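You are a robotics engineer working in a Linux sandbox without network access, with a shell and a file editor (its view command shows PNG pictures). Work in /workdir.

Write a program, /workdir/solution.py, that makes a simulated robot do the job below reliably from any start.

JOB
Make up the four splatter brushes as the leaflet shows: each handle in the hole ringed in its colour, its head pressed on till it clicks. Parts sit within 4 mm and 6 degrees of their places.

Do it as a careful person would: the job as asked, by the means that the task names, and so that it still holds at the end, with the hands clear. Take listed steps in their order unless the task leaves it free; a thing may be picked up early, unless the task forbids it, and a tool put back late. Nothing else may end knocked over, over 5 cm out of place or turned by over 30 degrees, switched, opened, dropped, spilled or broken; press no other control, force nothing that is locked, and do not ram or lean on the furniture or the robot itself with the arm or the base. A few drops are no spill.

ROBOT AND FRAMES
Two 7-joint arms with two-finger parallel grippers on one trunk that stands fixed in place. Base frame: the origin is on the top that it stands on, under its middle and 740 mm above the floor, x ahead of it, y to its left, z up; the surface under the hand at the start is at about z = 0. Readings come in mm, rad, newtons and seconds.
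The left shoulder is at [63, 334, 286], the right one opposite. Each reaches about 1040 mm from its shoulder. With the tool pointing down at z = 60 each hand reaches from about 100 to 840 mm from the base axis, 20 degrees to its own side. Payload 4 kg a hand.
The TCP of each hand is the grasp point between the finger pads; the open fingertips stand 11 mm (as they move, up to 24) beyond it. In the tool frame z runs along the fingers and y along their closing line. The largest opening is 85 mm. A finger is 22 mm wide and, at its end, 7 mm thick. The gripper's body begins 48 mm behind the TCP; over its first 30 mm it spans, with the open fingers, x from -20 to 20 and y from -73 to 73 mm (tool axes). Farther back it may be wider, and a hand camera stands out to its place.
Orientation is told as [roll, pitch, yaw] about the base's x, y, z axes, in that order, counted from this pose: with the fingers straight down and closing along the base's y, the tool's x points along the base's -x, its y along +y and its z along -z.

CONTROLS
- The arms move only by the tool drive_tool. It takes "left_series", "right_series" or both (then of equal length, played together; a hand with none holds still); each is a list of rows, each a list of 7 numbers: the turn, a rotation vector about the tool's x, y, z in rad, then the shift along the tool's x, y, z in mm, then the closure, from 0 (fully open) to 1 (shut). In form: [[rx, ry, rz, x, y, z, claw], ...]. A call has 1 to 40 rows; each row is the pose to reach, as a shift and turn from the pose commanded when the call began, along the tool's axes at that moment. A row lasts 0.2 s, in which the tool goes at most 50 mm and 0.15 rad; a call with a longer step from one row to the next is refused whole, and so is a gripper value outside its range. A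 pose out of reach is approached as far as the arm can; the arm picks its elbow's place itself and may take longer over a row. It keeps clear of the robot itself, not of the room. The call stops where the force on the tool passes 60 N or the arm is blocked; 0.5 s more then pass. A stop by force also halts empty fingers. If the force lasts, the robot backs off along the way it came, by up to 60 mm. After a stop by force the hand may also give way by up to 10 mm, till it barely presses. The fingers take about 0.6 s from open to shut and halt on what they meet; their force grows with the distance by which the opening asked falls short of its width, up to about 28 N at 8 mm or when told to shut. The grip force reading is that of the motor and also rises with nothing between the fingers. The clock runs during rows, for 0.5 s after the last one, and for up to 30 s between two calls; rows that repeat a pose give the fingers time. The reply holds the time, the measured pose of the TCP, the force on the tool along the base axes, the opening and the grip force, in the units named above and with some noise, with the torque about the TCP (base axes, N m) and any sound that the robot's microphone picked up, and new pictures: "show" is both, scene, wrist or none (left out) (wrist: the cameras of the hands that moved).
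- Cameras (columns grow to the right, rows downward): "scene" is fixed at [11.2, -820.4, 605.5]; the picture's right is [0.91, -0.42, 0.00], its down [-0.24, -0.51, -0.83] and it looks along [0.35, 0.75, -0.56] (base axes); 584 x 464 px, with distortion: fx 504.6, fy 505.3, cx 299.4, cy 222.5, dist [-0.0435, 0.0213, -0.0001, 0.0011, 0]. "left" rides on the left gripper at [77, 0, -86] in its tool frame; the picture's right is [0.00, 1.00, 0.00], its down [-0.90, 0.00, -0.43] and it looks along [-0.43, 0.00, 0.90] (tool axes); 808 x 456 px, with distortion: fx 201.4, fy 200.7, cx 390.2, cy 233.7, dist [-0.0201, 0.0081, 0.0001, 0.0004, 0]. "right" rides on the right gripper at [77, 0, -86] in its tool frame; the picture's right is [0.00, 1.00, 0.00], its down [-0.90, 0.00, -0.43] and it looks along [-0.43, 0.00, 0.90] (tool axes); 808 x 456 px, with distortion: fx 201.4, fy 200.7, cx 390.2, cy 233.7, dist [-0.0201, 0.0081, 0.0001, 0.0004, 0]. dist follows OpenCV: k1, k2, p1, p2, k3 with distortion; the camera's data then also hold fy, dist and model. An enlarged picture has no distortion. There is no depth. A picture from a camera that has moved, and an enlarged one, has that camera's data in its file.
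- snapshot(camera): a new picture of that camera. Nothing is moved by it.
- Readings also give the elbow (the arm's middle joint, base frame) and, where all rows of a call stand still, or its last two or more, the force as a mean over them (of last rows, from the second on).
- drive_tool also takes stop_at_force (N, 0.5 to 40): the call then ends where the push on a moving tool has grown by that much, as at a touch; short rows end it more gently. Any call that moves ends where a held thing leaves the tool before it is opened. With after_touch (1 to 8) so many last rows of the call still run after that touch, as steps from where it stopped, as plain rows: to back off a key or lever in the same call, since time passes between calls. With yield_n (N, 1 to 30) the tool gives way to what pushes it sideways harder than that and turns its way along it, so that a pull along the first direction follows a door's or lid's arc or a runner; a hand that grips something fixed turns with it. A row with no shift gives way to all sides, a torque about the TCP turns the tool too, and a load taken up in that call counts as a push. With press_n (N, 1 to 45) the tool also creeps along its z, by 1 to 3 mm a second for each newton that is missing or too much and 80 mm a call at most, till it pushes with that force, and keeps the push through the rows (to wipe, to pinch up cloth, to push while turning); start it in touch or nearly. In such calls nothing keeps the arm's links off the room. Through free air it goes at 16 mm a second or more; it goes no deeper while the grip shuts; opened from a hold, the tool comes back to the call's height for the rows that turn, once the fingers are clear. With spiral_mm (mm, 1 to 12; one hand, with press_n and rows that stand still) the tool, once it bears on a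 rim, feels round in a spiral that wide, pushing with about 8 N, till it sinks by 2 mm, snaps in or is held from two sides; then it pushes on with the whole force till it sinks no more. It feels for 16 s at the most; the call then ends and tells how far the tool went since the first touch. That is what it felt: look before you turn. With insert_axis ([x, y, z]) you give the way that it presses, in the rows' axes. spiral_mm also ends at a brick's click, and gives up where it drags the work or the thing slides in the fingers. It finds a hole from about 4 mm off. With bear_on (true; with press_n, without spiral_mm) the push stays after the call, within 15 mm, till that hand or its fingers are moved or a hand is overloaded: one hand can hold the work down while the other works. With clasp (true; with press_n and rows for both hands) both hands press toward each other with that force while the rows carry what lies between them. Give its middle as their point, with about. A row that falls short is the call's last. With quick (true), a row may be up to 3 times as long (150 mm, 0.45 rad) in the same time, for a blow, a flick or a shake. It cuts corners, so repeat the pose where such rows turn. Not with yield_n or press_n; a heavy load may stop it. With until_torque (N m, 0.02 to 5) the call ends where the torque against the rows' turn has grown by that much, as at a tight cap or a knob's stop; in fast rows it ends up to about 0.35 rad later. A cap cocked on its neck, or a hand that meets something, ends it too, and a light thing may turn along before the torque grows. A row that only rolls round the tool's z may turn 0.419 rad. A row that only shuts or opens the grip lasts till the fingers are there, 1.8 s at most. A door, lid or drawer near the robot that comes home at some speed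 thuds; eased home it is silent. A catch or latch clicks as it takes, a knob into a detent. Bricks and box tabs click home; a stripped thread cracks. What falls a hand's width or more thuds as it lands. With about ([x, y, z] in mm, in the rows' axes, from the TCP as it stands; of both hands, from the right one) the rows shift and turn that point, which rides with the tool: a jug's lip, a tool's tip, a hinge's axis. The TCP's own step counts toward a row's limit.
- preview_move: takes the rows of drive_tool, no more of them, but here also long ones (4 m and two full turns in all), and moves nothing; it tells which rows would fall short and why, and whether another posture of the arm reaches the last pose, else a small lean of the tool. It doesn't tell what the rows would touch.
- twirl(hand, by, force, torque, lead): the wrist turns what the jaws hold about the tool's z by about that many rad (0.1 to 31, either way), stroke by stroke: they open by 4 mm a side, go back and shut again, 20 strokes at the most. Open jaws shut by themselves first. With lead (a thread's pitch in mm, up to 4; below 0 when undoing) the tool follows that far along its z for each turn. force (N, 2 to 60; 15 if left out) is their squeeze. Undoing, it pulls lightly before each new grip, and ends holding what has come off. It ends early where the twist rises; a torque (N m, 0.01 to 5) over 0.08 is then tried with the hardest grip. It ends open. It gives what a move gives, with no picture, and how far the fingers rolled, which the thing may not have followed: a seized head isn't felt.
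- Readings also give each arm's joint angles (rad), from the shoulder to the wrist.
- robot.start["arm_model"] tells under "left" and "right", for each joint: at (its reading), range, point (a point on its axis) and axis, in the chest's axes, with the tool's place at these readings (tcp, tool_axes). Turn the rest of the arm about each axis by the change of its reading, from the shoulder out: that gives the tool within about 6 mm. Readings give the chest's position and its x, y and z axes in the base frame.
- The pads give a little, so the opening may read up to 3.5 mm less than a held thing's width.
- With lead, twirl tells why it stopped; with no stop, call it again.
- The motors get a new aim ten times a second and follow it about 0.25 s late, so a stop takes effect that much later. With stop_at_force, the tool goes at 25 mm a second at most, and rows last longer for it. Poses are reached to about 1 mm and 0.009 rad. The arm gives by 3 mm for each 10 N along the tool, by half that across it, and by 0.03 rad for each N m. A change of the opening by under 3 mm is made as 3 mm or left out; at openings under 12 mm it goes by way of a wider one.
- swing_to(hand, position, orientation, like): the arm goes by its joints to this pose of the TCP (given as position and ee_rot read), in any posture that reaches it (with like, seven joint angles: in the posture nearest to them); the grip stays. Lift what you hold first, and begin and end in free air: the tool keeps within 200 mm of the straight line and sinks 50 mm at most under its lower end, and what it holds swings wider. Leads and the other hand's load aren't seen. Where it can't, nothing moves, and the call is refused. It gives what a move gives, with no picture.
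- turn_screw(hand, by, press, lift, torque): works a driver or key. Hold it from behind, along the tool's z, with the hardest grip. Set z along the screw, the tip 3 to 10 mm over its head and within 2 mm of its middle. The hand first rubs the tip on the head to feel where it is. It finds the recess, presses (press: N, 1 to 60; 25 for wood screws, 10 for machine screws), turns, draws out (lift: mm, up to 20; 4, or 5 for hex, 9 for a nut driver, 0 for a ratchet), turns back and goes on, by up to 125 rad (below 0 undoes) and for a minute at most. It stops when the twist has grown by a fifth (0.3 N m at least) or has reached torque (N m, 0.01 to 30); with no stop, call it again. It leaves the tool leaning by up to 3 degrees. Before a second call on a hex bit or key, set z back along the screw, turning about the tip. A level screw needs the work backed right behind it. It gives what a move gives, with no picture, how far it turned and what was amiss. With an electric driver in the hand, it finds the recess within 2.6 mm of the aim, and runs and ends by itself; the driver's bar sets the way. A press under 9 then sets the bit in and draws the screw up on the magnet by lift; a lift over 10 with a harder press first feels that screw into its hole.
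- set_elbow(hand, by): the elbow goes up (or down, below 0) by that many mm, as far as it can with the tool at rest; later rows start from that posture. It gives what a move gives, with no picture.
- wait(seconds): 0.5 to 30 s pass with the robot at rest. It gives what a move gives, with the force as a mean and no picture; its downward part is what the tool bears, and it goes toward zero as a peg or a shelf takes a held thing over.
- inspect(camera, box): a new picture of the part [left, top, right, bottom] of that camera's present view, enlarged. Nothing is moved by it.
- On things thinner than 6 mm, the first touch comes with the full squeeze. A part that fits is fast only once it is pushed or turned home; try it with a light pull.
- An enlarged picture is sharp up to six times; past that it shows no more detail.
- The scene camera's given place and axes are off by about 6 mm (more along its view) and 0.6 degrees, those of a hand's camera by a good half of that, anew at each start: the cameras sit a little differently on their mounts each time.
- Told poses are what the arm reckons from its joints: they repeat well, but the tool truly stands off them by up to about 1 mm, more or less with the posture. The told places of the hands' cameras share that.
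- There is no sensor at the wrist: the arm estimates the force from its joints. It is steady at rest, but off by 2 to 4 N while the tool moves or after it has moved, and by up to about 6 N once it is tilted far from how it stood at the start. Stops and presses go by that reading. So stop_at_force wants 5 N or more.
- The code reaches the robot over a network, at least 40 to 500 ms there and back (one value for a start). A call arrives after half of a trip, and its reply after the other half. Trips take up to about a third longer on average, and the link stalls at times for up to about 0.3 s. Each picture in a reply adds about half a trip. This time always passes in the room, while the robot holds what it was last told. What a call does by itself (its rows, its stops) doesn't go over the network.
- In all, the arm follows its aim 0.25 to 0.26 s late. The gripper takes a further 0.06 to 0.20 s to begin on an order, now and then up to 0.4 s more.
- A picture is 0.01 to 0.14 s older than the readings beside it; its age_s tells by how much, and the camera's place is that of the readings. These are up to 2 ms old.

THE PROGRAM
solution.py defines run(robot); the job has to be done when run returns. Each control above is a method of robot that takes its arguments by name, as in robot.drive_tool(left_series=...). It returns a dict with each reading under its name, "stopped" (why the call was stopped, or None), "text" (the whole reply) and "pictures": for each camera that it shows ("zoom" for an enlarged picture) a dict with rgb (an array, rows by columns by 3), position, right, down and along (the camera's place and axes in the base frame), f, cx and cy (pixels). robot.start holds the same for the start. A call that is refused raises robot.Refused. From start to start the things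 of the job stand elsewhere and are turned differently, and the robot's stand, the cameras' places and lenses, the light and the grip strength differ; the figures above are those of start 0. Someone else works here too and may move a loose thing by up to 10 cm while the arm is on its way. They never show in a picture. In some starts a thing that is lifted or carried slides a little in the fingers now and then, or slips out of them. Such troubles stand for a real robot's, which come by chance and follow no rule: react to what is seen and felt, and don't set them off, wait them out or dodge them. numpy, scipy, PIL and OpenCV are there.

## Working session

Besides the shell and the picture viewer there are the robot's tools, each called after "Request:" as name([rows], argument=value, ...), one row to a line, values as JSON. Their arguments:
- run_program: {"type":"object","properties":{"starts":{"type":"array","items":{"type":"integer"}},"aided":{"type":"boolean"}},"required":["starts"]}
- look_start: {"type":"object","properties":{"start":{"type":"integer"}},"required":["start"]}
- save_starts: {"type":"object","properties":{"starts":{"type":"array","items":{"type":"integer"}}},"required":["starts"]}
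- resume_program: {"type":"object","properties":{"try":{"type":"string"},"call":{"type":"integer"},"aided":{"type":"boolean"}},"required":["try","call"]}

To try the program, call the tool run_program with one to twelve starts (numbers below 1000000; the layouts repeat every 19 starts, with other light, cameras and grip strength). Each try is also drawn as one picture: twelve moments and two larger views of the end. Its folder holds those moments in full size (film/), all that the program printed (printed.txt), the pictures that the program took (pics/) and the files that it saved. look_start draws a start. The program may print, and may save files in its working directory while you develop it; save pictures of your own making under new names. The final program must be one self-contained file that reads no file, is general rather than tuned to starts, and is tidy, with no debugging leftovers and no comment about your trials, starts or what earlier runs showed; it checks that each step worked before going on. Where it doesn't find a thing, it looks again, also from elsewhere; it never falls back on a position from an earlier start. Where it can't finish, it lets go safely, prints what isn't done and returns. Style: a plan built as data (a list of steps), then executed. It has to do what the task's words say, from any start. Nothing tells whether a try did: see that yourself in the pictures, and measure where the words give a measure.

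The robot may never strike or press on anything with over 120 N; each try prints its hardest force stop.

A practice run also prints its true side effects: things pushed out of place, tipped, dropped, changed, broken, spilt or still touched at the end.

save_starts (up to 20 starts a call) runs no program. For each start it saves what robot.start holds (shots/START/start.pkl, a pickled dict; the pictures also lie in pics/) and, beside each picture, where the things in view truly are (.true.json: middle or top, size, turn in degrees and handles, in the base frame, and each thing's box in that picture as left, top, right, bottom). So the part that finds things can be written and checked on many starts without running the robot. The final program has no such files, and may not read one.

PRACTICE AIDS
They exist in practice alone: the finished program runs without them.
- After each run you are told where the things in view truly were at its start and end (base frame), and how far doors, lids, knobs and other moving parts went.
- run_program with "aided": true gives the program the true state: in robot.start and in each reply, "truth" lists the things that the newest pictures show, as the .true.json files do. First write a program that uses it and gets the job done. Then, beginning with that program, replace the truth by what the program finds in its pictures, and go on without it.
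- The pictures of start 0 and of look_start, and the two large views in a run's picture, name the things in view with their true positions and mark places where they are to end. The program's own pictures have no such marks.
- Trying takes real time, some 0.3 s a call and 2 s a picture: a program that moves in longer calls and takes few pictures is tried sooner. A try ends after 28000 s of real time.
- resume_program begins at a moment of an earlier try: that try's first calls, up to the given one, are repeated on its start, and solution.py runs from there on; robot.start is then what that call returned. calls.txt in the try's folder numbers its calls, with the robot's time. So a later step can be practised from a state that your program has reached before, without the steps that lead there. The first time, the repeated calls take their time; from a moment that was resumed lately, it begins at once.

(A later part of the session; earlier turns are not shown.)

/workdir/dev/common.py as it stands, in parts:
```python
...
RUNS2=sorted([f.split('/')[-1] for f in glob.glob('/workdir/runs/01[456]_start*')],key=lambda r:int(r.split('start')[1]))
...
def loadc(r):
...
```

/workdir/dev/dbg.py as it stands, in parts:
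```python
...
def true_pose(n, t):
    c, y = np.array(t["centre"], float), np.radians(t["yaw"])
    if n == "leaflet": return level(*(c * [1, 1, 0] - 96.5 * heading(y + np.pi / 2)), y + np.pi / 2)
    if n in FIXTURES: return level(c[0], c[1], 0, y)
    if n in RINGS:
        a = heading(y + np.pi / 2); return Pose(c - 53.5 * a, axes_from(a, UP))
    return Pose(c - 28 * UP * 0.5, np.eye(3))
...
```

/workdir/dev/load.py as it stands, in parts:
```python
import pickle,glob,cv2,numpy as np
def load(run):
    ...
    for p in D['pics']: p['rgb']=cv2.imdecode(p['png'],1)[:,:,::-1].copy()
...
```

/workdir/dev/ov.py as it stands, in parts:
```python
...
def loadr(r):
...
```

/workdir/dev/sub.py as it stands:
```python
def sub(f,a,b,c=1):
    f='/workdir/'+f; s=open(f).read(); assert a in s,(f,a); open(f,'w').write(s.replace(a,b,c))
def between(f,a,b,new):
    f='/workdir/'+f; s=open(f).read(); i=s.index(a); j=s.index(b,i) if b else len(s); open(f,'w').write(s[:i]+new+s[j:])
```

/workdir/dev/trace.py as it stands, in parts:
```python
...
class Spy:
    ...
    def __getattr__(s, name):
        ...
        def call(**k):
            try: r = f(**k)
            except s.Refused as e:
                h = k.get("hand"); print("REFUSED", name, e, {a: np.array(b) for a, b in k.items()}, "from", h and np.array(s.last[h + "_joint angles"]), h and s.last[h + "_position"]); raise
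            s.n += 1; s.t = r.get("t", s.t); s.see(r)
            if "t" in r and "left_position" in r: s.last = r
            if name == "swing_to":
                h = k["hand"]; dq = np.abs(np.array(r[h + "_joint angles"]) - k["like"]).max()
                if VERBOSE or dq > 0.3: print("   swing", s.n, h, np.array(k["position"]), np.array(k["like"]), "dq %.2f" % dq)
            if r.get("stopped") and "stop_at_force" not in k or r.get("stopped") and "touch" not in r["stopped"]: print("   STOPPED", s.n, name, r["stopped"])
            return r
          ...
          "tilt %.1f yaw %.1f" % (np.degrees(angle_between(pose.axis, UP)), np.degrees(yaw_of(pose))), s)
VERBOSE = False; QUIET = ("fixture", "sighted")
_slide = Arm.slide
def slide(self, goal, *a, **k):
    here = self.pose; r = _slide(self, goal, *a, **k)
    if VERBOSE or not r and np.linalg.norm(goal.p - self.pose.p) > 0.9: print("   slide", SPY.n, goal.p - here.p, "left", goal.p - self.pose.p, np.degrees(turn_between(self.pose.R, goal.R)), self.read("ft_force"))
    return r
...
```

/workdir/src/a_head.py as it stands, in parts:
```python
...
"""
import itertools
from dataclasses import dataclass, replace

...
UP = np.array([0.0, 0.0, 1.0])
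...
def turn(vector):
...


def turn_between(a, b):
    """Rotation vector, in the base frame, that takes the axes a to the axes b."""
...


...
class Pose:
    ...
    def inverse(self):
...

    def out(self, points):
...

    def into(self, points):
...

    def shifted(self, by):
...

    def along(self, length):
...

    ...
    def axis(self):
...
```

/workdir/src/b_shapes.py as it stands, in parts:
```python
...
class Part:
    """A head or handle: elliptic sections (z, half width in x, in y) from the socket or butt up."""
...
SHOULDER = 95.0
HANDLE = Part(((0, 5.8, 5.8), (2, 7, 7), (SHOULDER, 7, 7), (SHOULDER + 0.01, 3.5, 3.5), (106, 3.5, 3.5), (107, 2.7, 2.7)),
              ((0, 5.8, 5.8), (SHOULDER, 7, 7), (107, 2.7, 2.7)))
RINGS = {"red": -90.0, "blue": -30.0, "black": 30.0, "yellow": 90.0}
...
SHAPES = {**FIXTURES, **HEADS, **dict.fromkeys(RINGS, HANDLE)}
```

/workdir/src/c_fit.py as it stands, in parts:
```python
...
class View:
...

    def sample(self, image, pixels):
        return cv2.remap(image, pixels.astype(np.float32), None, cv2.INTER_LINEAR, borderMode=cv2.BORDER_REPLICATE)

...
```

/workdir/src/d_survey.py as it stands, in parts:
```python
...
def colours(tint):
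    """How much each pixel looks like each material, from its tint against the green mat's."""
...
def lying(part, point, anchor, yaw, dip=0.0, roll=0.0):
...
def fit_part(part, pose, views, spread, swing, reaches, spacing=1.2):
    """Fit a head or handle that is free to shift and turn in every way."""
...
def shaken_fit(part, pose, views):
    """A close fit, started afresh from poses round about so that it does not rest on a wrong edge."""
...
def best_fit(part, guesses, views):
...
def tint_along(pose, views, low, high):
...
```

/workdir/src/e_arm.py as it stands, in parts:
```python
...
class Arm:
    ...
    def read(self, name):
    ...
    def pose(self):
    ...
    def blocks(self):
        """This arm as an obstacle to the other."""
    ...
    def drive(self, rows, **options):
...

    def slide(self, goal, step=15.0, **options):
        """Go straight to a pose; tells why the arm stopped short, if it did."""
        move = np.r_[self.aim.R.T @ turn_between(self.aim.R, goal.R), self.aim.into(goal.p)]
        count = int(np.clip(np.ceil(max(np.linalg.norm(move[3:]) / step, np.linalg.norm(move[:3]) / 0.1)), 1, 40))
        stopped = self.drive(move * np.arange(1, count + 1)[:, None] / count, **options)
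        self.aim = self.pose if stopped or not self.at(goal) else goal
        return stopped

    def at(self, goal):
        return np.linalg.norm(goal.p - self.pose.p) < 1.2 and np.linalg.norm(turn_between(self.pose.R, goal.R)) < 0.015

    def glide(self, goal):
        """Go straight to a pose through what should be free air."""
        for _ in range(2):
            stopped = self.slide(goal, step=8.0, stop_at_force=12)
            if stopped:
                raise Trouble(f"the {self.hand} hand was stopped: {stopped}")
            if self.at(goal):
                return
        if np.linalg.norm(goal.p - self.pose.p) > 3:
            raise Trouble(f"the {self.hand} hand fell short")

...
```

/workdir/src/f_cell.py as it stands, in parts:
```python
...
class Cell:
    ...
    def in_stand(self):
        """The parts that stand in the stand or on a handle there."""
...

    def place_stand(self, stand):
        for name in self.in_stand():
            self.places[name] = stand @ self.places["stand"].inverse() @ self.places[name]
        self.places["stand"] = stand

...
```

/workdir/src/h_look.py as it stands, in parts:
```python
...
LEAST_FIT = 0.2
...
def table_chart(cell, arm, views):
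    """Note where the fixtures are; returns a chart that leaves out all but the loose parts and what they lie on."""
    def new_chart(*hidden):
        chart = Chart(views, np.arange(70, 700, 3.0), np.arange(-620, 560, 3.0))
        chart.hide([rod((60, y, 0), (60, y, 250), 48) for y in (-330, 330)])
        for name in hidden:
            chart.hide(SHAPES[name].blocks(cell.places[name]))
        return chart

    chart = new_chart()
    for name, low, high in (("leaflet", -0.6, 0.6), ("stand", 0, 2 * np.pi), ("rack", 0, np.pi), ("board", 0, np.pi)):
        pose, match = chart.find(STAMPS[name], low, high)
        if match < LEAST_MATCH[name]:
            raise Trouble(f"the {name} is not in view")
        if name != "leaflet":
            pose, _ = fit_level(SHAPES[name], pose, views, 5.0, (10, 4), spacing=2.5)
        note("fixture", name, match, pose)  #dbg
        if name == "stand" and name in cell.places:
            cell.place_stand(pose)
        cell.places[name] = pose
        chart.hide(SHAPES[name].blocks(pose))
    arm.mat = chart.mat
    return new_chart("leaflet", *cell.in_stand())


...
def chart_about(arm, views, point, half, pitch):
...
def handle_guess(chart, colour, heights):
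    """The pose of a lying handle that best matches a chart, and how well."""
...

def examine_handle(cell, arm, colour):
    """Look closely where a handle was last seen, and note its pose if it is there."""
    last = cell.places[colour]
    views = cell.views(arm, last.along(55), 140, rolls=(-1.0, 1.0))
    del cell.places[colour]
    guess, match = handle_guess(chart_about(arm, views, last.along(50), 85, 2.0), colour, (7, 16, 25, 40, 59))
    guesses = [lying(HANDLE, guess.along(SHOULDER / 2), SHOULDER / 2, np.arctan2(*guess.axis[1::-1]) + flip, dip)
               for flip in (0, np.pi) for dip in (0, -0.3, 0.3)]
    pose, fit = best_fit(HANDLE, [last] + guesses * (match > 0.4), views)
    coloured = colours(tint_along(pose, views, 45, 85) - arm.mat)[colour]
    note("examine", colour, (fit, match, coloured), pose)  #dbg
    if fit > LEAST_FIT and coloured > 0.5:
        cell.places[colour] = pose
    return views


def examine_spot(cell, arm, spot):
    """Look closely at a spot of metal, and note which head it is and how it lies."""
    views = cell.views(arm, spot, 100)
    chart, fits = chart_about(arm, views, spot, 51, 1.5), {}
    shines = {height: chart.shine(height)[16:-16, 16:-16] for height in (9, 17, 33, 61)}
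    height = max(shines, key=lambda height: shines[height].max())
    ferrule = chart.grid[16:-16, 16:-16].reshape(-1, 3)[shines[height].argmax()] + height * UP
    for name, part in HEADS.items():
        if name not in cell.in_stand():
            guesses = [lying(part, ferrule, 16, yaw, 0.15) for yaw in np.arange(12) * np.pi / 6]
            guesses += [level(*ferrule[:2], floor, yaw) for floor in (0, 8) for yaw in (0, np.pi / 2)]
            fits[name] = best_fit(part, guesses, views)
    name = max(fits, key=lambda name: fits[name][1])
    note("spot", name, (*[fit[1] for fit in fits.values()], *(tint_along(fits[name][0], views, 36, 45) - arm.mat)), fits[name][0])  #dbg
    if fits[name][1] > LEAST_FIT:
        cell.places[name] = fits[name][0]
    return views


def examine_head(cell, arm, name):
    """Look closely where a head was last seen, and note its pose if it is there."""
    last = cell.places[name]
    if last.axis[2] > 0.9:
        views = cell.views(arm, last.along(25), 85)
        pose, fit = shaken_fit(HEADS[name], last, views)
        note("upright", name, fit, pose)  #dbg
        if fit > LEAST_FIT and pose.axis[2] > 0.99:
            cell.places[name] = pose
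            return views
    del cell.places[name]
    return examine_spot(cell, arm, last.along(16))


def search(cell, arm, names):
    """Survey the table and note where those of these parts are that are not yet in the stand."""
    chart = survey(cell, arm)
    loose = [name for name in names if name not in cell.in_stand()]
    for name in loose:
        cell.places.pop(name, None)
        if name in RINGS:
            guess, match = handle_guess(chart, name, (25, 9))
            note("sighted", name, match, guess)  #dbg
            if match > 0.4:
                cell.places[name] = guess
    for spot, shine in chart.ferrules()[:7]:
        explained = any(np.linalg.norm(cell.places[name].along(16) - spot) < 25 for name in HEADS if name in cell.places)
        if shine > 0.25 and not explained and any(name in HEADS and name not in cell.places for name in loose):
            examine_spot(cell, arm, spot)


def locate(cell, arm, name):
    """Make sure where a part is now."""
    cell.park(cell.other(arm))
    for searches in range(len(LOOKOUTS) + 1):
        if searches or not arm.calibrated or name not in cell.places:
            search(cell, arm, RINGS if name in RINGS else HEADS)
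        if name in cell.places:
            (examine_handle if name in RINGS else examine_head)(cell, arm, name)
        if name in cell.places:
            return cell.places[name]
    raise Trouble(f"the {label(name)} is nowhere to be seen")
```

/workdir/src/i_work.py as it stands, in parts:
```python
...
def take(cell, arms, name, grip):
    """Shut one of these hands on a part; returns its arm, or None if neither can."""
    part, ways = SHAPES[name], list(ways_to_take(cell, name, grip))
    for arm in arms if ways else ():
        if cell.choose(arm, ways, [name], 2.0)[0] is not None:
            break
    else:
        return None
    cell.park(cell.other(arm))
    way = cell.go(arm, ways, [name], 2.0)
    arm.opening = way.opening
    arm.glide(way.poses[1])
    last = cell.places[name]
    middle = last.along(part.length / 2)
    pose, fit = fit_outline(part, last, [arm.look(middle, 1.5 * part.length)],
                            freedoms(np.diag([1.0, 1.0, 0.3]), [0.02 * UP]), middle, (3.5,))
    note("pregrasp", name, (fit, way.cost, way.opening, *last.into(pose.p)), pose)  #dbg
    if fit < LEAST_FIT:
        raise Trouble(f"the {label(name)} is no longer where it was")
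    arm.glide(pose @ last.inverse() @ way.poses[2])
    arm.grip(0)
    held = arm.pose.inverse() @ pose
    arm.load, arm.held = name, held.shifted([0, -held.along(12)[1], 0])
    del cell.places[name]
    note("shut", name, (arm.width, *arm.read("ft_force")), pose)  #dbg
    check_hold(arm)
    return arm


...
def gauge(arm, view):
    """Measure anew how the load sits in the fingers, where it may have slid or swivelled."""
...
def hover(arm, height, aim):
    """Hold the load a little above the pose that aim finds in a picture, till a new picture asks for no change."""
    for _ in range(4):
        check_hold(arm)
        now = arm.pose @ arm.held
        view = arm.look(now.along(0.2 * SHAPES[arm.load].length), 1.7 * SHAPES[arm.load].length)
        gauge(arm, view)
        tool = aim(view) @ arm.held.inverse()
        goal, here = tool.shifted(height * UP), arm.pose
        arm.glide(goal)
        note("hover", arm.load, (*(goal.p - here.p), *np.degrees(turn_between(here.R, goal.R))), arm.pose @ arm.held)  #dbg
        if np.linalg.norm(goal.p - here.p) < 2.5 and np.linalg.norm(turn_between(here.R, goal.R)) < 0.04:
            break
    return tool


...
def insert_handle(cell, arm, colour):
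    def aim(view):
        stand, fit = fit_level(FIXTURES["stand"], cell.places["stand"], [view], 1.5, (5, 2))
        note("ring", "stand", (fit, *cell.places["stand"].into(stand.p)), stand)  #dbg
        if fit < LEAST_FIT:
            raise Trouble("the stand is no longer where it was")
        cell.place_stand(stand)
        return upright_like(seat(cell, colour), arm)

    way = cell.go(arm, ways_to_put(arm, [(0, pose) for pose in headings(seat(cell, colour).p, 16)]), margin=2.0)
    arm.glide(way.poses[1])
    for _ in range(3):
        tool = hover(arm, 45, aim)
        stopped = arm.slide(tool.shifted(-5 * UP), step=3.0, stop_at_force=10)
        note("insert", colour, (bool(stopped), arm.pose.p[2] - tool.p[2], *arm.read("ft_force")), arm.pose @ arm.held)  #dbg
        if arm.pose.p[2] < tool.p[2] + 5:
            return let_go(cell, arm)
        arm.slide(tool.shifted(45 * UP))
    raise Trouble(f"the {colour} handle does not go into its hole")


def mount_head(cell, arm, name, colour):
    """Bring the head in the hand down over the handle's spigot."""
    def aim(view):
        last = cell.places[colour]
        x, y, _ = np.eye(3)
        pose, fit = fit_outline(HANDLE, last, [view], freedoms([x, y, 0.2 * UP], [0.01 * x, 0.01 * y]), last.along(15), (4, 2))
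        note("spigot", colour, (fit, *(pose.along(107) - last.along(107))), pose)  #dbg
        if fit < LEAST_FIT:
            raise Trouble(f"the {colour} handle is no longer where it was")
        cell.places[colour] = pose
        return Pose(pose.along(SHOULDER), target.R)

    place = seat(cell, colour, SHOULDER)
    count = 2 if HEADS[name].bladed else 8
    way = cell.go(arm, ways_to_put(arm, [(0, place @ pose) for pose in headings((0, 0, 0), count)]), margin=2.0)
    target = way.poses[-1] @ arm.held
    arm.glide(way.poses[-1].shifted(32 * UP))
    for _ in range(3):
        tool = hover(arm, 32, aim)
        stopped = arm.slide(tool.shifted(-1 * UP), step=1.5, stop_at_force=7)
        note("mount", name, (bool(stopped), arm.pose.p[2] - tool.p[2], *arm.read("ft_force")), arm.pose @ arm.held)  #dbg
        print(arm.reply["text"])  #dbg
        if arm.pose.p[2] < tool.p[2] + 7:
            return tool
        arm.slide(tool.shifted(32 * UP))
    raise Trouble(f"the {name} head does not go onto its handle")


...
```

View /workdir/view/m.png

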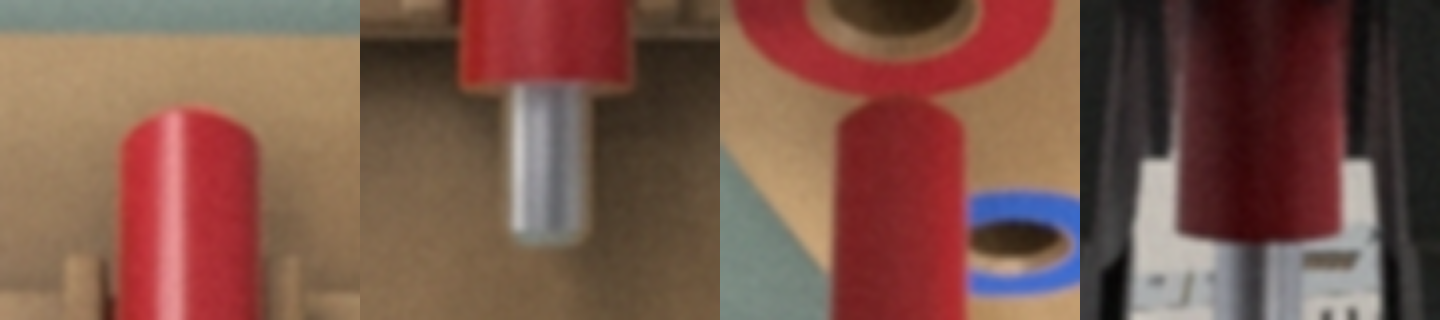

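```bash
cd /workdir/dev && cat > t18.py <<'E'
exec(open("/workdir/dev/common.py").read())
def mk(rb=6.4,sh=95,top=107,r=6.68,rs=3.15,rt=2.8):
    return Part(((0,rb,rb),(0.8,r,r),(sh,r,r),(sh+.01,rs,rs),(top-.7,rs,rs),(top,rt,rt)),((0,rb,rb),(sh,r,r),(top,rt,rt))*3)
S=[]
for r in RUNS2[::3]:
    D=loadc(r); T=D['truth']
    for n in ('black','yellow'):
        V=D['V'](n); t=true_pose(n,T[n]); p,s=fit_part(mk(),t,V,1,.02,(3,)); S.append((V,p)); print(np.round(p.along(53.5)-t.along(53.5),1),round(s,2),end=' ')
print()
for key,vals in dict(rb=(5.9,6.2,6.4,6.65),sh=(94.4,94.7,95,95.3,95.6),top=(106.4,106.7,107,107.3),rs=(3.0,3.15,3.3),rt=(2.4,2.7,3.0),r=(6.6,6.68,6.76)).items():
    print(key,[(v,round(np.mean([fit_part(mk(**{key:v}),p,V,1,.02,())[1] for V,p in S]),3)) for v in vals],flush=True)
E
python t18.py | sed 's/np.float64//g'
```

```text
[ 0.5 -1.1  0.2] 0.39 [ 0.8 -0.7  0.2] 0.43 [0.1 0.7 0.6] 0.43 [-0.1  0.6  0.8] 0.47 [ 0.3 -0.2  0.6] 0.44 [-0.2  0.3  0.4] 0.43 [-0.   0.1 -0.2] 0.33 [-0.6  0.3 -0.2] 0.39 [-1.   0.8  0.4] 0.34 [-0.1  0.4  0.7] 0.4 [0.2 0.6 0.1] 0.43 [ 0.3 -0.3  0.4] 0.45 [ 0.5 -0.3 -0.2] 0.33 [-0.   0.5  0.2] 0.34 
rb [(5.9, (0.416)), (6.2, (0.405)), (6.4, (0.399)), (6.65, (0.392))]
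sh [(94.4, (0.383)), (94.7, (0.389)), (95, (0.399)), (95.3, (0.397)), (95.6, (0.389))]
top [(106.4, (0.41)), (106.7, (0.407)), (107, (0.399)), (107.3, (0.386))]
rs [(3.0, (0.397)), (3.15, (0.399)), (3.3, (0.4))]
rt [(2.4, (0.409)), (2.7, (0.402)), (3.0, (0.393))]
r [(6.6, (0.396)), (6.68, (0.399)), (6.76, (0.386))]
```

```bash
cd /workdir && python - <<'E'
exec(open('/workdir/dev/sub.py').read())
between('src/b_shapes.py','HANDLE = Part(','RINGS =','''HANDLE = Part(((0, 5.9, 5.9), (1.2, 6.7, 6.7), (SHOULDER, 6.7, 6.7), (SHOULDER + 0.01, 3.15, 3.15), (105.9, 3.15, 3.15),
               (106.7, 2.5, 2.5)),
              ((0, 5.9, 5.9), (SHOULDER, 6.7, 6.7), (106.7, 2.5, 2.5)) * 3)  # the ends count thrice against the long sides

''')
sub('src/f_cell.py','''    def place_stand(self, stand):
''','''    def place_stand(self, stand):
        """Note a new place of the stand, and of what stands in it."""
        stand = Pose(stand.p * [1, 1, 0], stand.R)
''')
sub('src/h_look.py','''        if name == "stand" and name in cell.places:
            cell.place_stand(pose)
        cell.places[name] = pose
''','''        if name != "stand" or name not in cell.places:
            cell.places[name] = pose
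        elif np.abs(cell.places[name].into(pose.out([[-90, 0, 0], [90, 0, 0]])) - [[-90, 0, 0], [90, 0, 0]]).max() > 3:
            cell.place_stand(pose)
''')
sub('src/i_work.py','''    arm.glide(way.poses[1])
    for _ in range(3):
        tool = hover(arm, 45, aim)''','''    arm.glide(way.poses[-1].shifted(58 * UP))
    for _ in range(3):
        tool = hover(arm, 58, aim)''')
sub('src/i_work.py','arm.slide(tool.shifted(45 * UP))','arm.slide(tool.shifted(58 * UP))')
sub('src/i_work.py','''        arm.glide(goal)
        note("hover", arm.load, (*(goal.p - here.p), *np.degrees(turn_between(here.R, goal.R))), arm.pose @ arm.held)  #dbg
        if np.linalg.norm(goal.p - here.p) < 2.5 and np.linalg.norm(turn_between(here.R, goal.R)) < 0.04:
            break
''','''        note("hover", arm.load, (*(goal.p - here.p), *np.degrees(turn_between(here.R, goal.R))), arm.pose @ arm.held)  #dbg
        if np.linalg.norm(goal.p - here.p) < 3 and np.linalg.norm(turn_between(here.R, goal.R)) < 0.04:
            break
        arm.glide(goal)
''')
sub('dev/trace.py','"touch" not in r["stopped"]','"as much as was asked" not in r["stopped"]')
E
cat > dev/t19.py <<'E'
__name__='x'
exec(open('/workdir/dev/ov.py').read())
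D=loadr('020_start4'); SPY=Spy(type('R',(),dict(start={},Refused=None))) if 0 else None
def note(*a): print(a[0],np.round(np.array(a[2],float),2))
g=[n for n in D['notes'] if n['tag']=='shut'][0]
class A: pass
p,s=fit_part(HANDLE,Pose(*g['pose']),[D['V'][7],D['V'][8]],1,.02,(3,)); print(p.along(53.5),s)
for k in (10,11,13):
    a=A(); a.load='red'; n=[n for n in D['notes'] if n['tag']=='gauge'][0]
    h=D['V'][10].tool.inverse()@Pose(*n['pose']); v=n['values']; a.held=Pose(h.p-np.array(v[8:11]),turn(-np.radians(v[11:14]))@h.R)
    gauge(a,D['V'][k])
E
python dev/t19.py; dev/build.sh dev/trace.py
```

```text
[384.79 298.08  24.37] 0.46160931966380064
gauge [ 0.68  0.66  0.65  0.31  0.48  0.46  0.45  0.68 -0.45  0.39  0.4  -0.12 -0.    0.12]
gauge [ 0.63  0.61  0.53  0.38  0.31  0.44  0.32  0.44  0.04  0.43 -0.11 -0.15  0.3   0.15]
gauge [ 0.64  0.62  0.62  0.39  0.42  0.45  0.49  0.49  0.79  0.64 -0.88 -0.28  1.12  0.29]
1492 solution.py
```

Request:
run_program(starts=[4], aided=true)

```text
start 4: the program ran to its end; ended at 266 s after 104 calls; force stops 0; side effects: none; picture: runs/021_start4/film.png
truly, at the start (base frame, mm): brush stand middle [387.0, 33.0, 26.0], turned 39.0 degrees; red brush handle middle [385.0, 298.0, 25.0], turned 168.0 degrees; blue brush handle middle [284.0, 321.0, 25.0], turned 168.0 degrees; black brush handle middle [436.0, 287.0, 25.0], turned 168.0 degrees; yellow brush handle middle [335.0, 310.0, 25.0], turned 168.0 degrees; flat brush head middle [311.0, -187.0, 15.0], turned 10.0 degrees; stencil brush head middle [427.0, -163.0, 14.0], turned 73.0 degrees; fan brush head middle [439.0, -311.0, 15.0], turned -139.0 degrees; round brush head middle [383.0, -204.0, 15.0], turned 113.0 degrees; handle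 board middle [359.0, 304.0, 13.0], turned -102.0 degrees; brush leaflet middle [640.0, 27.0, 133.0], turned -89.0 degrees; brush head board middle [377.0, -243.0, 9.0], turned -101.0 degrees
truly, at the end (base frame, mm): brush stand middle [387.0, 33.0, 26.0], turned 39.0 degrees; red brush handle middle [317.0, -24.0, 74.0], turned 15.0 degrees; blue brush handle middle [364.0, 14.0, 74.0], turned -121.0 degrees; black brush handle middle [411.0, 52.0, 74.0], turned -118.0 degrees; yellow brush handle middle [335.0, 310.0, 25.0], turned 168.0 degrees; flat brush head middle [311.0, -187.0, 15.0], turned 10.0 degrees; stencil brush head middle [427.0, -163.0, 14.0], turned 73.0 degrees; fan brush head middle [439.0, -311.0, 15.0], turned -139.0 degrees; round brush head middle [383.0, -204.0, 15.0], turned 113.0 degrees
 132.1] tilt 0.5 yaw -22.5 err [-0.3 -0.6  0.1] true tilt 1 yaw -121.0
   slide 66 [ -0.2    0.45 -63.15] left [ 0.4   0.55 -4.05] [ 0.82 -0.28 -0.06] [-4.1  1.4  7.5]
[66 p16 176s] insert blue [ 0.   -0.95 -4.1   1.4   7.5 ] at [364.1  13.2  73.1] tilt 0.9 yaw -22.4 err [-0.9 -0.8  0.1] true tilt 0 yaw -121.0
   slide 68 [12.43 29.73 31.42] left [-0.47 -0.37  3.52] [-0.48  0.19 -0.  ] [-1.6 -0.1 -1.3]
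[75 p18 194s] examine blue [0.31 0.31 1.  ] at [363.6  13.1  73.8] tilt 1.1 yaw -22.4 err [-0.4 -0.9 -0.2] true tilt 0 yaw -121.0
[79 p20 204s] examine black [0.41 0.96 1.  ] at [436.2 287.7  25.4] tilt 90.8 yaw -12.9 err [0.2 0.7 0.4] true tilt 90 yaw 168.0
[83 p21 215s] pregrasp black [ 0.32  0.4  28.   -0.24  0.02 -0.08] at [436.2 287.8  25.4] tilt 90.8 yaw -12.7 err [0.2 0.8 0.4] true tilt 90 yaw 168.0
[85 p21 219s] shut black [13.9 -0.2 -2.   0.1] at [436.2 287.8  25.4] tilt 90.8 yaw -12.7 err [0.2 0.8 0.4] true tilt 90 yaw 168.0
[90 p22 231s] gauge black [ 0.76  0.73  0.75  0.2   0.69  0.39  0.37  0.76 -2.28 -0.08  2.09  0.14 -1.95 -0.13] at [411.   49.8 131.3] tilt 1.8 yaw -22.1 err [-0.  -0.2 -0.7] true tilt 1 yaw -117.0
[90 p22 231s] ring stand [ 0.49 -0.09  0.11 -0.18] at [387.8  32.8  -0.2] tilt 0.0 yaw 38.8 err [ 0.8 -0.2] true tilt 0 yaw 39.0
[90 p22 231s] hover black [ 0.07  1.28  0.96  1.67 -0.59  0.  ] at [411.   49.8 131.3] tilt 1.8 yaw -22.1 err [-0.  -0.2 -0.7] true tilt 1 yaw -117.0
[91 p22 235s] insert black [ 1.   27.84 -1.3   1.6  -1.2 ] at [410.9  50.6 102. ] tilt 1.3 yaw -22.2 err [-1.1 -0.4 -1. ] true tilt 0 yaw -118.0
[93 p23 236s] gauge black [ 0.78  0.74  0.77  0.33  0.34  0.47  0.54  0.77 -0.02 -0.22  0.02  0.19  0.15 -0.17] at [411.7  51.6 131.2] tilt 0.4 yaw -22.1 err [-0.3 -0.4 -0.8] true tilt 1 yaw -118.0
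[93 p23 236s] ring stand [ 0.47 -0.02  0.05 -0.22] at [387.8  32.8  -0.2] tilt 0.0 yaw 38.7 err [ 0.8 -0.2] true tilt 0 yaw 39.0
[93 p23 236s] hover black [-0.49  0.14  0.52 -0.43 -0.02  0.  ] at [411.7  51.6 131.2] tilt 0.4 yaw -22.1 err [-0.3 -0.4 -0.8] true tilt 1 yaw -118.0
[94 p23 242s] insert black [ 1.   -0.72 -0.2   1.5   0.3 ] at [410.8  51.5  73.2] tilt 0.2 yaw -22.1 err [-0.2 -0.5 -0.8] true tilt 1 yaw -118.0
   slide 97 [ 0.  0. 25.] left [-0.7 -0.3 -0.7] [-0.48  0.19 -0.11] [-2.4  0.3 -4.4]
[102 p25 258s] examine black [0.33 0.79 1.  ] at [463.   44.1  29.8] tilt 91.9 yaw 128.6 err [ 52.   -7.9 -44.2] true tilt 0 yaw -118.0
TROUBLE the black handle does not sit in its hole
END 104 calls 26 pics 266.2 s; cpu 26
```

```bash
cd /workdir && cut -c1-190 runs/021_start4/printed.txt | head -24; python dev/ov.py 021_start4 2 700 17 18 24 25
```

```text
[20 p6 50s] calibrated stand 0.0 at [387.1  32.8   0. ] tilt 0.0 yaw 38.4 err [ 0.1 -0.2] true tilt 0 yaw 39.0
[24 p8 67s] examine red [0.52 1.03 1.  ] at [384.9 298.2  24.2] tilt 89.5 yaw -12.5 err [-0.1  0.2 -0.8] true tilt 90 yaw 168.0
[28 p9 79s] pregrasp red [ 0.55  0.4  28.    0.29 -0.09 -0.58] at [385.3 298.7  24.1] tilt 89.5 yaw -12.6 err [ 0.3  0.7 -0.9] true tilt 90 yaw 168.0
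[30 p9 84s] shut red [13.9 -0.6 -2.1 -1.5] at [385.3 298.7  24.1] tilt 89.5 yaw -12.6 err [ 0.3 -0.3 -0.9] true tilt 90 yaw 168.0
   slide 34 [  0.65   0.23 -31.93] left [-0.95 -0.17 -0.03] [0.14 0.03 0.01] [-0.2 -0.5  1.8]
[35 p10 100s] gauge red [ 0.74  0.72  0.54  0.29  0.39  0.46  0.55  0.74  0.09  0.26  0.19 -0.09  0.23  0.09] at [317.7 -22.7 131.7] tilt 0.3 yaw 112.5 err [ 1.7  0.3 -0.3] true tilt 1 yaw 1
[35 p10 100s] ring stand [ 0.44  0.42 -0.99 -0.07] at [388.   32.3  -0.1] tilt 0.0 yaw 38.4 err [ 1.  -0.7] true tilt 0 yaw 39.0
[35 p10 100s] hover red [-0.33 -0.87  0.12  0.11 -0.23  0.  ] at [317.7 -22.7 131.7] tilt 0.3 yaw 112.5 err [ 1.7  0.3 -0.3] true tilt 1 yaw 15.0
[36 p10 105s] insert red [ 1.   -0.82  0.2  -1.2   3.4 ] at [318.1 -22.8  73. ] tilt 0.1 yaw 112.6 err [ 1.1  1.2 -1. ] true tilt 0 yaw 15.0
   slide 38 [-29.52 -11.93  31.8 ] left [0.18 0.97 0.1 ] [ 0.12 -0.08  0.08] [ 1.4 -0.3 -0.5]
[44 p12 122s] examine red [0.32 0.29 1.  ] at [317.  -23.8  73.5] tilt 0.5 yaw 112.6 err [ 0.   0.2 -0.5] true tilt 0 yaw 15.0
[49 p14 134s] examine blue [0.45 1.04 1.  ] at [283.3 321.3  24.4] tilt 89.0 yaw -12.3 err [-0.7  0.3 -0.6] true tilt 90 yaw 168.0
[56 p15 151s] pregrasp blue [ 0.48  0.4  28.    0.86  0.05  0.  ] at [283.8 321.2  24.5] tilt 89.0 yaw -12.7 err [-0.2  0.2 -0.5] true tilt 90 yaw 168.0
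   slide 57 [  7.08  30.13 -31.66] left [ 0.98 -0.07 -0.06] [-0.17  0.12 -0.14] [-0.3 -1.3 -0.9]
[58 p15 155s] shut blue [13.9 -0.3 -1.2 -0.9] at [283.8 321.2  24.5] tilt 89.0 yaw -12.7 err [ 0.8  0.2 -0.5] true tilt 90 yaw 168.0
[65 p16 171s] gauge blue [ 0.75  0.71  0.74  0.55  0.28  0.44  0.53  0.74 -0.2   0.14  0.35 -0.08 -0.18  0.08] at [364.7  13.4 132.1] tilt 0.5 yaw -22.5 err [-0.3 -0.6  0.1] true tilt 1 yaw 
[65 p16 171s] ring stand [ 0.54  0.26  0.43 -0.1 ] at [388.   32.8  -0.1] tilt 0.0 yaw 38.7 err [ 1.  -0.2] true tilt 0 yaw 39.0
[65 p16 171s] hover blue [-0.2   0.45 -0.15  0.45 -0.13  0.  ] at [364.7  13.4 132.1] tilt 0.5 yaw -22.5 err [-0.3 -0.6  0.1] true tilt 1 yaw -121.0
   slide 66 [ -0.2    0.45 -63.15] left [ 0.4   0.55 -4.05] [ 0.82 -0.28 -0.06] [-4.1  1.4  7.5]
[66 p16 176s] insert blue [ 0.   -0.95 -4.1   1.4   7.5 ] at [364.1  13.2  73.1] tilt 0.9 yaw -22.4 err [-0.9 -0.8  0.1] true tilt 0 yaw -121.0
   slide 68 [12.43 29.73 31.42] left [-0.47 -0.37  3.52] [-0.48  0.19 -0.  ] [-1.6 -0.1 -1.3]
[75 p18 194s] examine blue [0.31 0.31 1.  ] at [363.6  13.1  73.8] tilt 1.1 yaw -22.4 err [-0.4 -0.9 -0.2] true tilt 0 yaw -121.0
[79 p20 204s] examine black [0.41 0.96 1.  ] at [436.2 287.7  25.4] tilt 90.8 yaw -12.9 err [0.2 0.7 0.4] true tilt 90 yaw 168.0
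[83 p21 215s] pregrasp black [ 0.32  0.4  28.   -0.24  0.02 -0.08] at [436.2 287.8  25.4] tilt 90.8 yaw -12.7 err [0.2 0.8 0.4] true tilt 90 yaw 168.0
```

View /workdir/view/m.png

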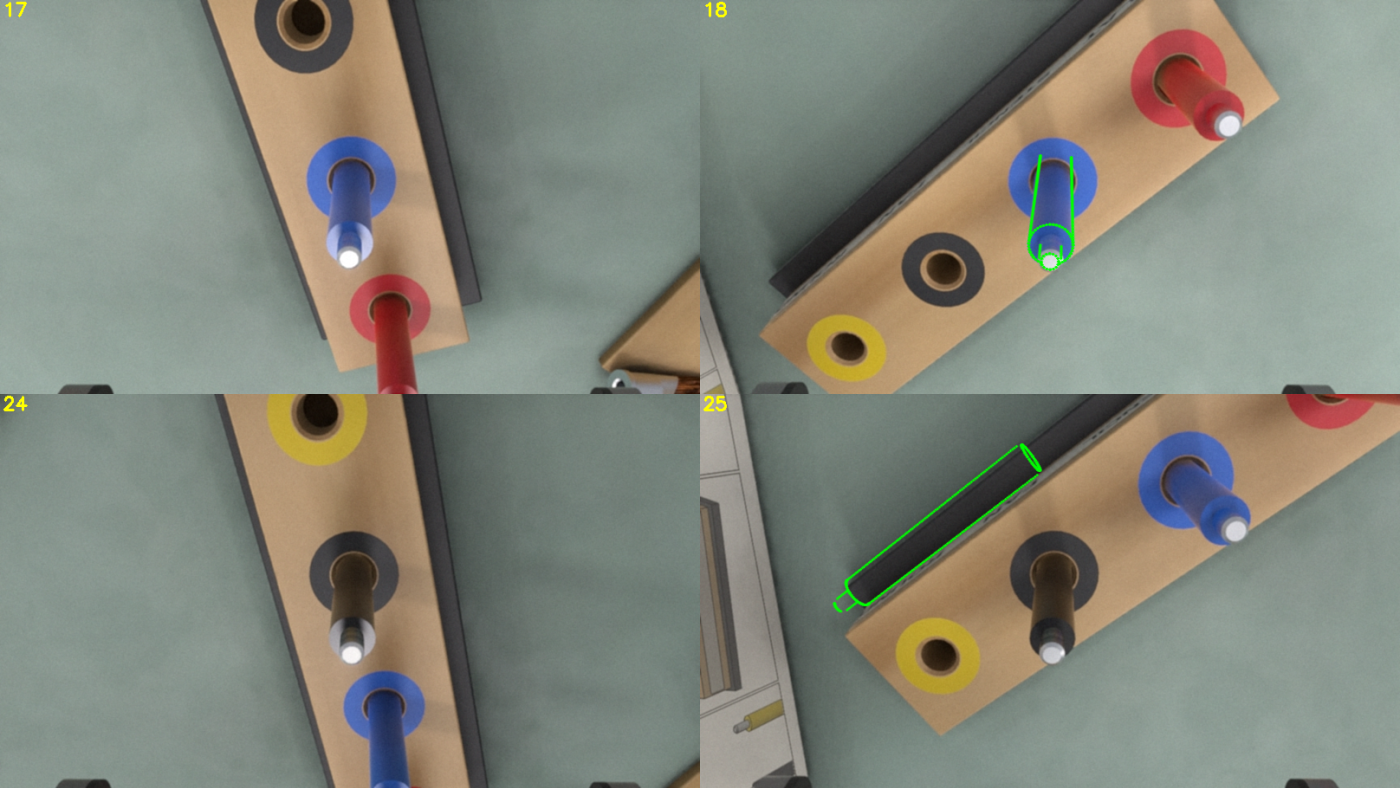

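```bash
cd /workdir && python - <<'E'
exec(open('/workdir/dev/sub.py').read())
e='src/e_arm.py'
between(e,'    def slide(','    def at(','''    def slide(self, goal, step=15.0, **options):
        """Go straight from the pose last commanded to a new one; tells why the arm stopped short, if it did."""
        start = self.aim
        move = np.r_[start.R.T @ turn_between(start.R, goal.R), start.into(goal.p)]
        count = int(np.clip(np.ceil(max(np.linalg.norm(move[3:]) / step, np.linalg.norm(move[:3]) / 0.1)), 1, 40))
        stopped = self.drive(move * np.arange(1, count + 1)[:, None] / count, **options)
        if stopped:
            move *= np.clip(start.into(self.pose.p) @ move[3:] / (move[3:] @ move[3:] + 1e-6), 0, 1)
        self.aim = start @ Pose(move[3:], turn(move[:3]))
        return stopped

''')
sub(e,'''            if self.at(goal):
                return
''','''            if self.at(goal):
                return
            self.aim = self.pose
''')
sub('src/c_fit.py','''    def sample(self''','''    def behind(self, blocks):
        """This view, minding that these blocks are in the way as well."""
        view = copy.copy(self)
        view.screens = self.screens + blocks
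        return view

    def sample(self''')
sub('src/a_head.py','import itertools\n','import copy\nimport itertools\n')
between('src/h_look.py','def examine_handle(','def examine_spot(','''def examine_handle(cell, arm, colour, spot):
    """Look closely for a lying handle, and note its pose if it is there."""
    views = cell.views(arm, spot, 140, rolls=(-1.0, 1.0))
    guess, match = handle_guess(chart_about(arm, views, spot, 85, 2.0), colour, (7, 16, 25, 40, 59))
    guesses = [lying(HANDLE, guess.along(SHOULDER / 2), SHOULDER / 2, np.arctan2(*guess.axis[1::-1]) + flip, dip)
               for flip in (0, np.pi) for dip in (0, -0.3, 0.3)]
    pose, fit = best_fit(HANDLE, guesses, views)
    body, spigot = (colours(tint_along(pose, views, *stretch) - arm.mat) for stretch in ((10, 85), (98, 104)))
    note("examine", colour, (fit, match, body[colour], spigot["metal"]), pose)  #dbg
    if fit > LEAST_FIT and body[colour] > 0.5 and spigot["metal"] > 0.3:
        cell.places[colour] = pose


''')
sub('src/h_look.py','''        cell.places[name] = fits[name][0]
    return views
''','''        cell.places[name] = fits[name][0]
''')
between('src/h_look.py','def examine_head(','def search(','''def examine(cell, arm, name):
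    """Look closely where a part was last seen; it is forgotten unless it is still about there."""
    part, last = SHAPES[name], cell.places[name]
    if last.axis[2] > 0.9:
        views = cell.views(arm, last.along(part.length - 30), 85)
        screens = [block for other in ("stand", *cell.in_stand()) if other != name and other not in RINGS
                   for block in SHAPES[other].blocks(cell.places[other])]
        pose, fit = shaken_fit(part, last, [view.behind(screens) for view in views])
        note("upright", name, fit, pose)  #dbg
        if fit > LEAST_FIT and pose.axis[2] > 0.99:
            cell.places[name] = pose
            return
    del cell.places[name]
    if name in RINGS:
        examine_handle(cell, arm, name, last.along(50))
    else:
        examine_spot(cell, arm, last.along(16))


''')
sub('src/h_look.py','(examine_handle if name in RINGS else examine_head)(cell, arm, name)','examine(cell, arm, name)')
sub('src/i_work.py','''        stopped = arm.slide(tool.shifted(-5 * UP), step=3.0, stop_at_force=10)''','''        arm.glide(tool.shifted(40 * UP))
        stopped = arm.slide(tool.shifted(-3 * UP), step=3.0, stop_at_force=14)''')
sub('src/i_work.py','''        stopped = arm.slide(tool.shifted(-1 * UP), step=1.5, stop_at_force=7)''','''        arm.glide(tool.shifted(17 * UP))
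        stopped = arm.slide(tool.shifted(-1 * UP), step=1.5, stop_at_force=7)''')
sub('dev/trace.py','> 0.9: print("   slide"','> 1.2: print("   slide"')
sub('dev/trace.py','QUIET = ("fixture", "sighted")','QUIET = ("fixture", "sighted", "hover", "ring")')
E
dev/build.sh dev/trace.py
```

```text
1506 solution.py
```

Request:
run_program(starts=[4], aided=true)

```text
start 4: the program ran to its end; ended at 1097 s after 409 calls; force stops 0; side effects: none; picture: runs/022_start4/film.png
truly, at the start (base frame, mm): brush stand middle [387.0, 33.0, 26.0], turned 39.0 degrees; red brush handle middle [385.0, 298.0, 25.0], turned 168.0 degrees; blue brush handle middle [284.0, 321.0, 25.0], turned 168.0 degrees; black brush handle middle [436.0, 287.0, 25.0], turned 168.0 degrees; yellow brush handle middle [335.0, 310.0, 25.0], turned 168.0 degrees; flat brush head middle [311.0, -187.0, 15.0], turned 10.0 degrees; stencil brush head middle [427.0, -163.0, 14.0], turned 73.0 degrees; fan brush head middle [439.0, -311.0, 15.0], turned -139.0 degrees; round brush head middle [383.0, -204.0, 15.0], turned 113.0 degrees; handle board middle [359.0, 304.0, 13.0], turned -102.0 degrees; brush leaflet middle [640.0, 27.0, 133.0], turned -89.0 degrees; brush head board middle [377.0, -243.0, 9.0], turned -101.0 degrees
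truly, at the end (base frame, mm): brush stand middle [387.0, 33.0, 26.0], turned 39.0 degrees; red brush handle middle [317.0, -24.0, 74.0], turned 18.0 degrees; blue brush handle middle [364.0, 14.0, 74.0], turned -115.0 degrees; black brush handle middle [410.0, 51.0, 74.0], turned -119.0 degrees; yellow brush handle middle [457.0, 89.0, 74.0], turned -93.0 degrees; flat brush head middle [317.0, -23.0, 143.0], turned 41.0 degrees; stencil brush head middle [364.0, 14.0, 141.0], turned -119.0 degrees; fan brush head middle [411.0, 51.0, 143.0], turned -141.0 degrees; round brush head middle [457.0, 89.0, 145.0], turned -173.0 degrees
3 -0.37  0.47  0.59 -0.  ] at [457.7  88.9 176.6] tilt 0.8 yaw 83.5 err [-0.3 -0.1 -0.4] true tilt 1 yaw 180.0
[390 p103 1058s] spigot yellow [ 0.28  0.05 -0.88 -0.  ] at [457.1  89.1  73.8] tilt 0.2 yaw -0.1 err [ 0.1 -0.9 -0.2] true tilt 0 yaw -98.0
[392 p103 1063s] mount round [ 1.    3.72 -1.5  -0.1  -0.9 ] at [457.9  89.  148.6] tilt 0.2 yaw 83.5 err [-0.1 -0.  -0.4] true tilt 1 yaw 180.0
t: 1063.3
left_position: [261.0, 639.4, 420.0]
left_ee_rot: [0.0, 0.0, 0.997]
left_ft_force: [-1.6, 0.1, 0.1]
left_moment: [0.0, -0.34, -0.12]
left_grip_width: 85.2
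left_gripper_force: 0.1
left_joint angles: [1.112, -0.496, 1.466, 1.381, 0.504, 1.787, 2.604]
left_elbow: [-16.0, 509.1, 659.2]
right_position: [458.0, 88.5, 149.7]
right_ee_rot: [0.007, -0.01, 1.455]
right_ft_force: [-1.5, -0.1, -0.9]
right_moment: [0.22, -0.36, 0.06]
right_grip_width: 18.3
right_gripper_force: 23.5
right_joint angles: [0.901, 0.763, 0.192, 1.244, -0.159, 1.145, -2.381]
right_elbow: [245.0, -105.2, 589.0]
right joints allow a turn about the tool's z of: [1.047, -6.109]
chest position: [0.1, -0.1, 285.8]
chest axes: [[1.0, 0.0, 0.0], [0.0, 1.0, 0.0], [0.0, 0.0, 1.0]]
stopped in row 12 (right hand): the force on the tool changed by as much as was asked; the commanded pose now lies on the row's line, as far along as the tool got
   slide 393 [ -0.9    0.09 -15.72] left [-2.4  -1.71 -9.32] [-0.63  0.23 -0.08] [-1.7 -0.7 11.2]
[393 p103 1066s] press round [ 0.   -2.68 -1.7  -0.7  11.2 ] at [459.4  90.8 142.2] tilt 0.7 yaw 83.5 err [-0.6 -0.2 -1.8] true tilt 1 yaw -177.0
t: 1066.1
left_position: [260.9, 639.4, 420.0]
left_ee_rot: [0.0, 0.0, 0.997]
left_ft_force: [-1.6, 0.2, 0.1]
left_moment: [0.0, -0.34, -0.11]
left_grip_width: 85.2
left_gripper_force: 0.0
left_joint angles: [1.112, -0.496, 1.466, 1.381, 0.504, 1.787, 2.604]
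left_elbow: [-16.0, 509.1, 659.2]
right_position: [459.5, 90.3, 143.3]
right_ee_rot: [0.001, -0.019, 1.456]
right_ft_force: [-1.7, -0.7, 11.2]
right_moment: [0.24, -0.28, 0.04]
right_grip_width: 18.0
right_gripper_force: 23.4
right_joint angles: [0.901, 0.768, 0.192, 1.258, -0.162, 1.115, -2.379]
right_elbow: [246.0, -103.9, 588.2]
right joints allow a turn about the tool's z of: [1.047, -6.283]
chest position: [0.1, -0.1, 285.8]
chest axes: [[1.0, 0.0, 0.0002], [0.0, 1.0, 0.0], [-0.0002, 0.0, 1.0]]
heard: snap {}
[403 p106 1088s] upright round 0.28 at [457.1  89.  143.8] tilt 0.5 yaw 83.5 err [ 0.1  0.  -1.2] true tilt 1 yaw -173.0
END 407 calls 107 pics 1097.0 s; cpu 84
```

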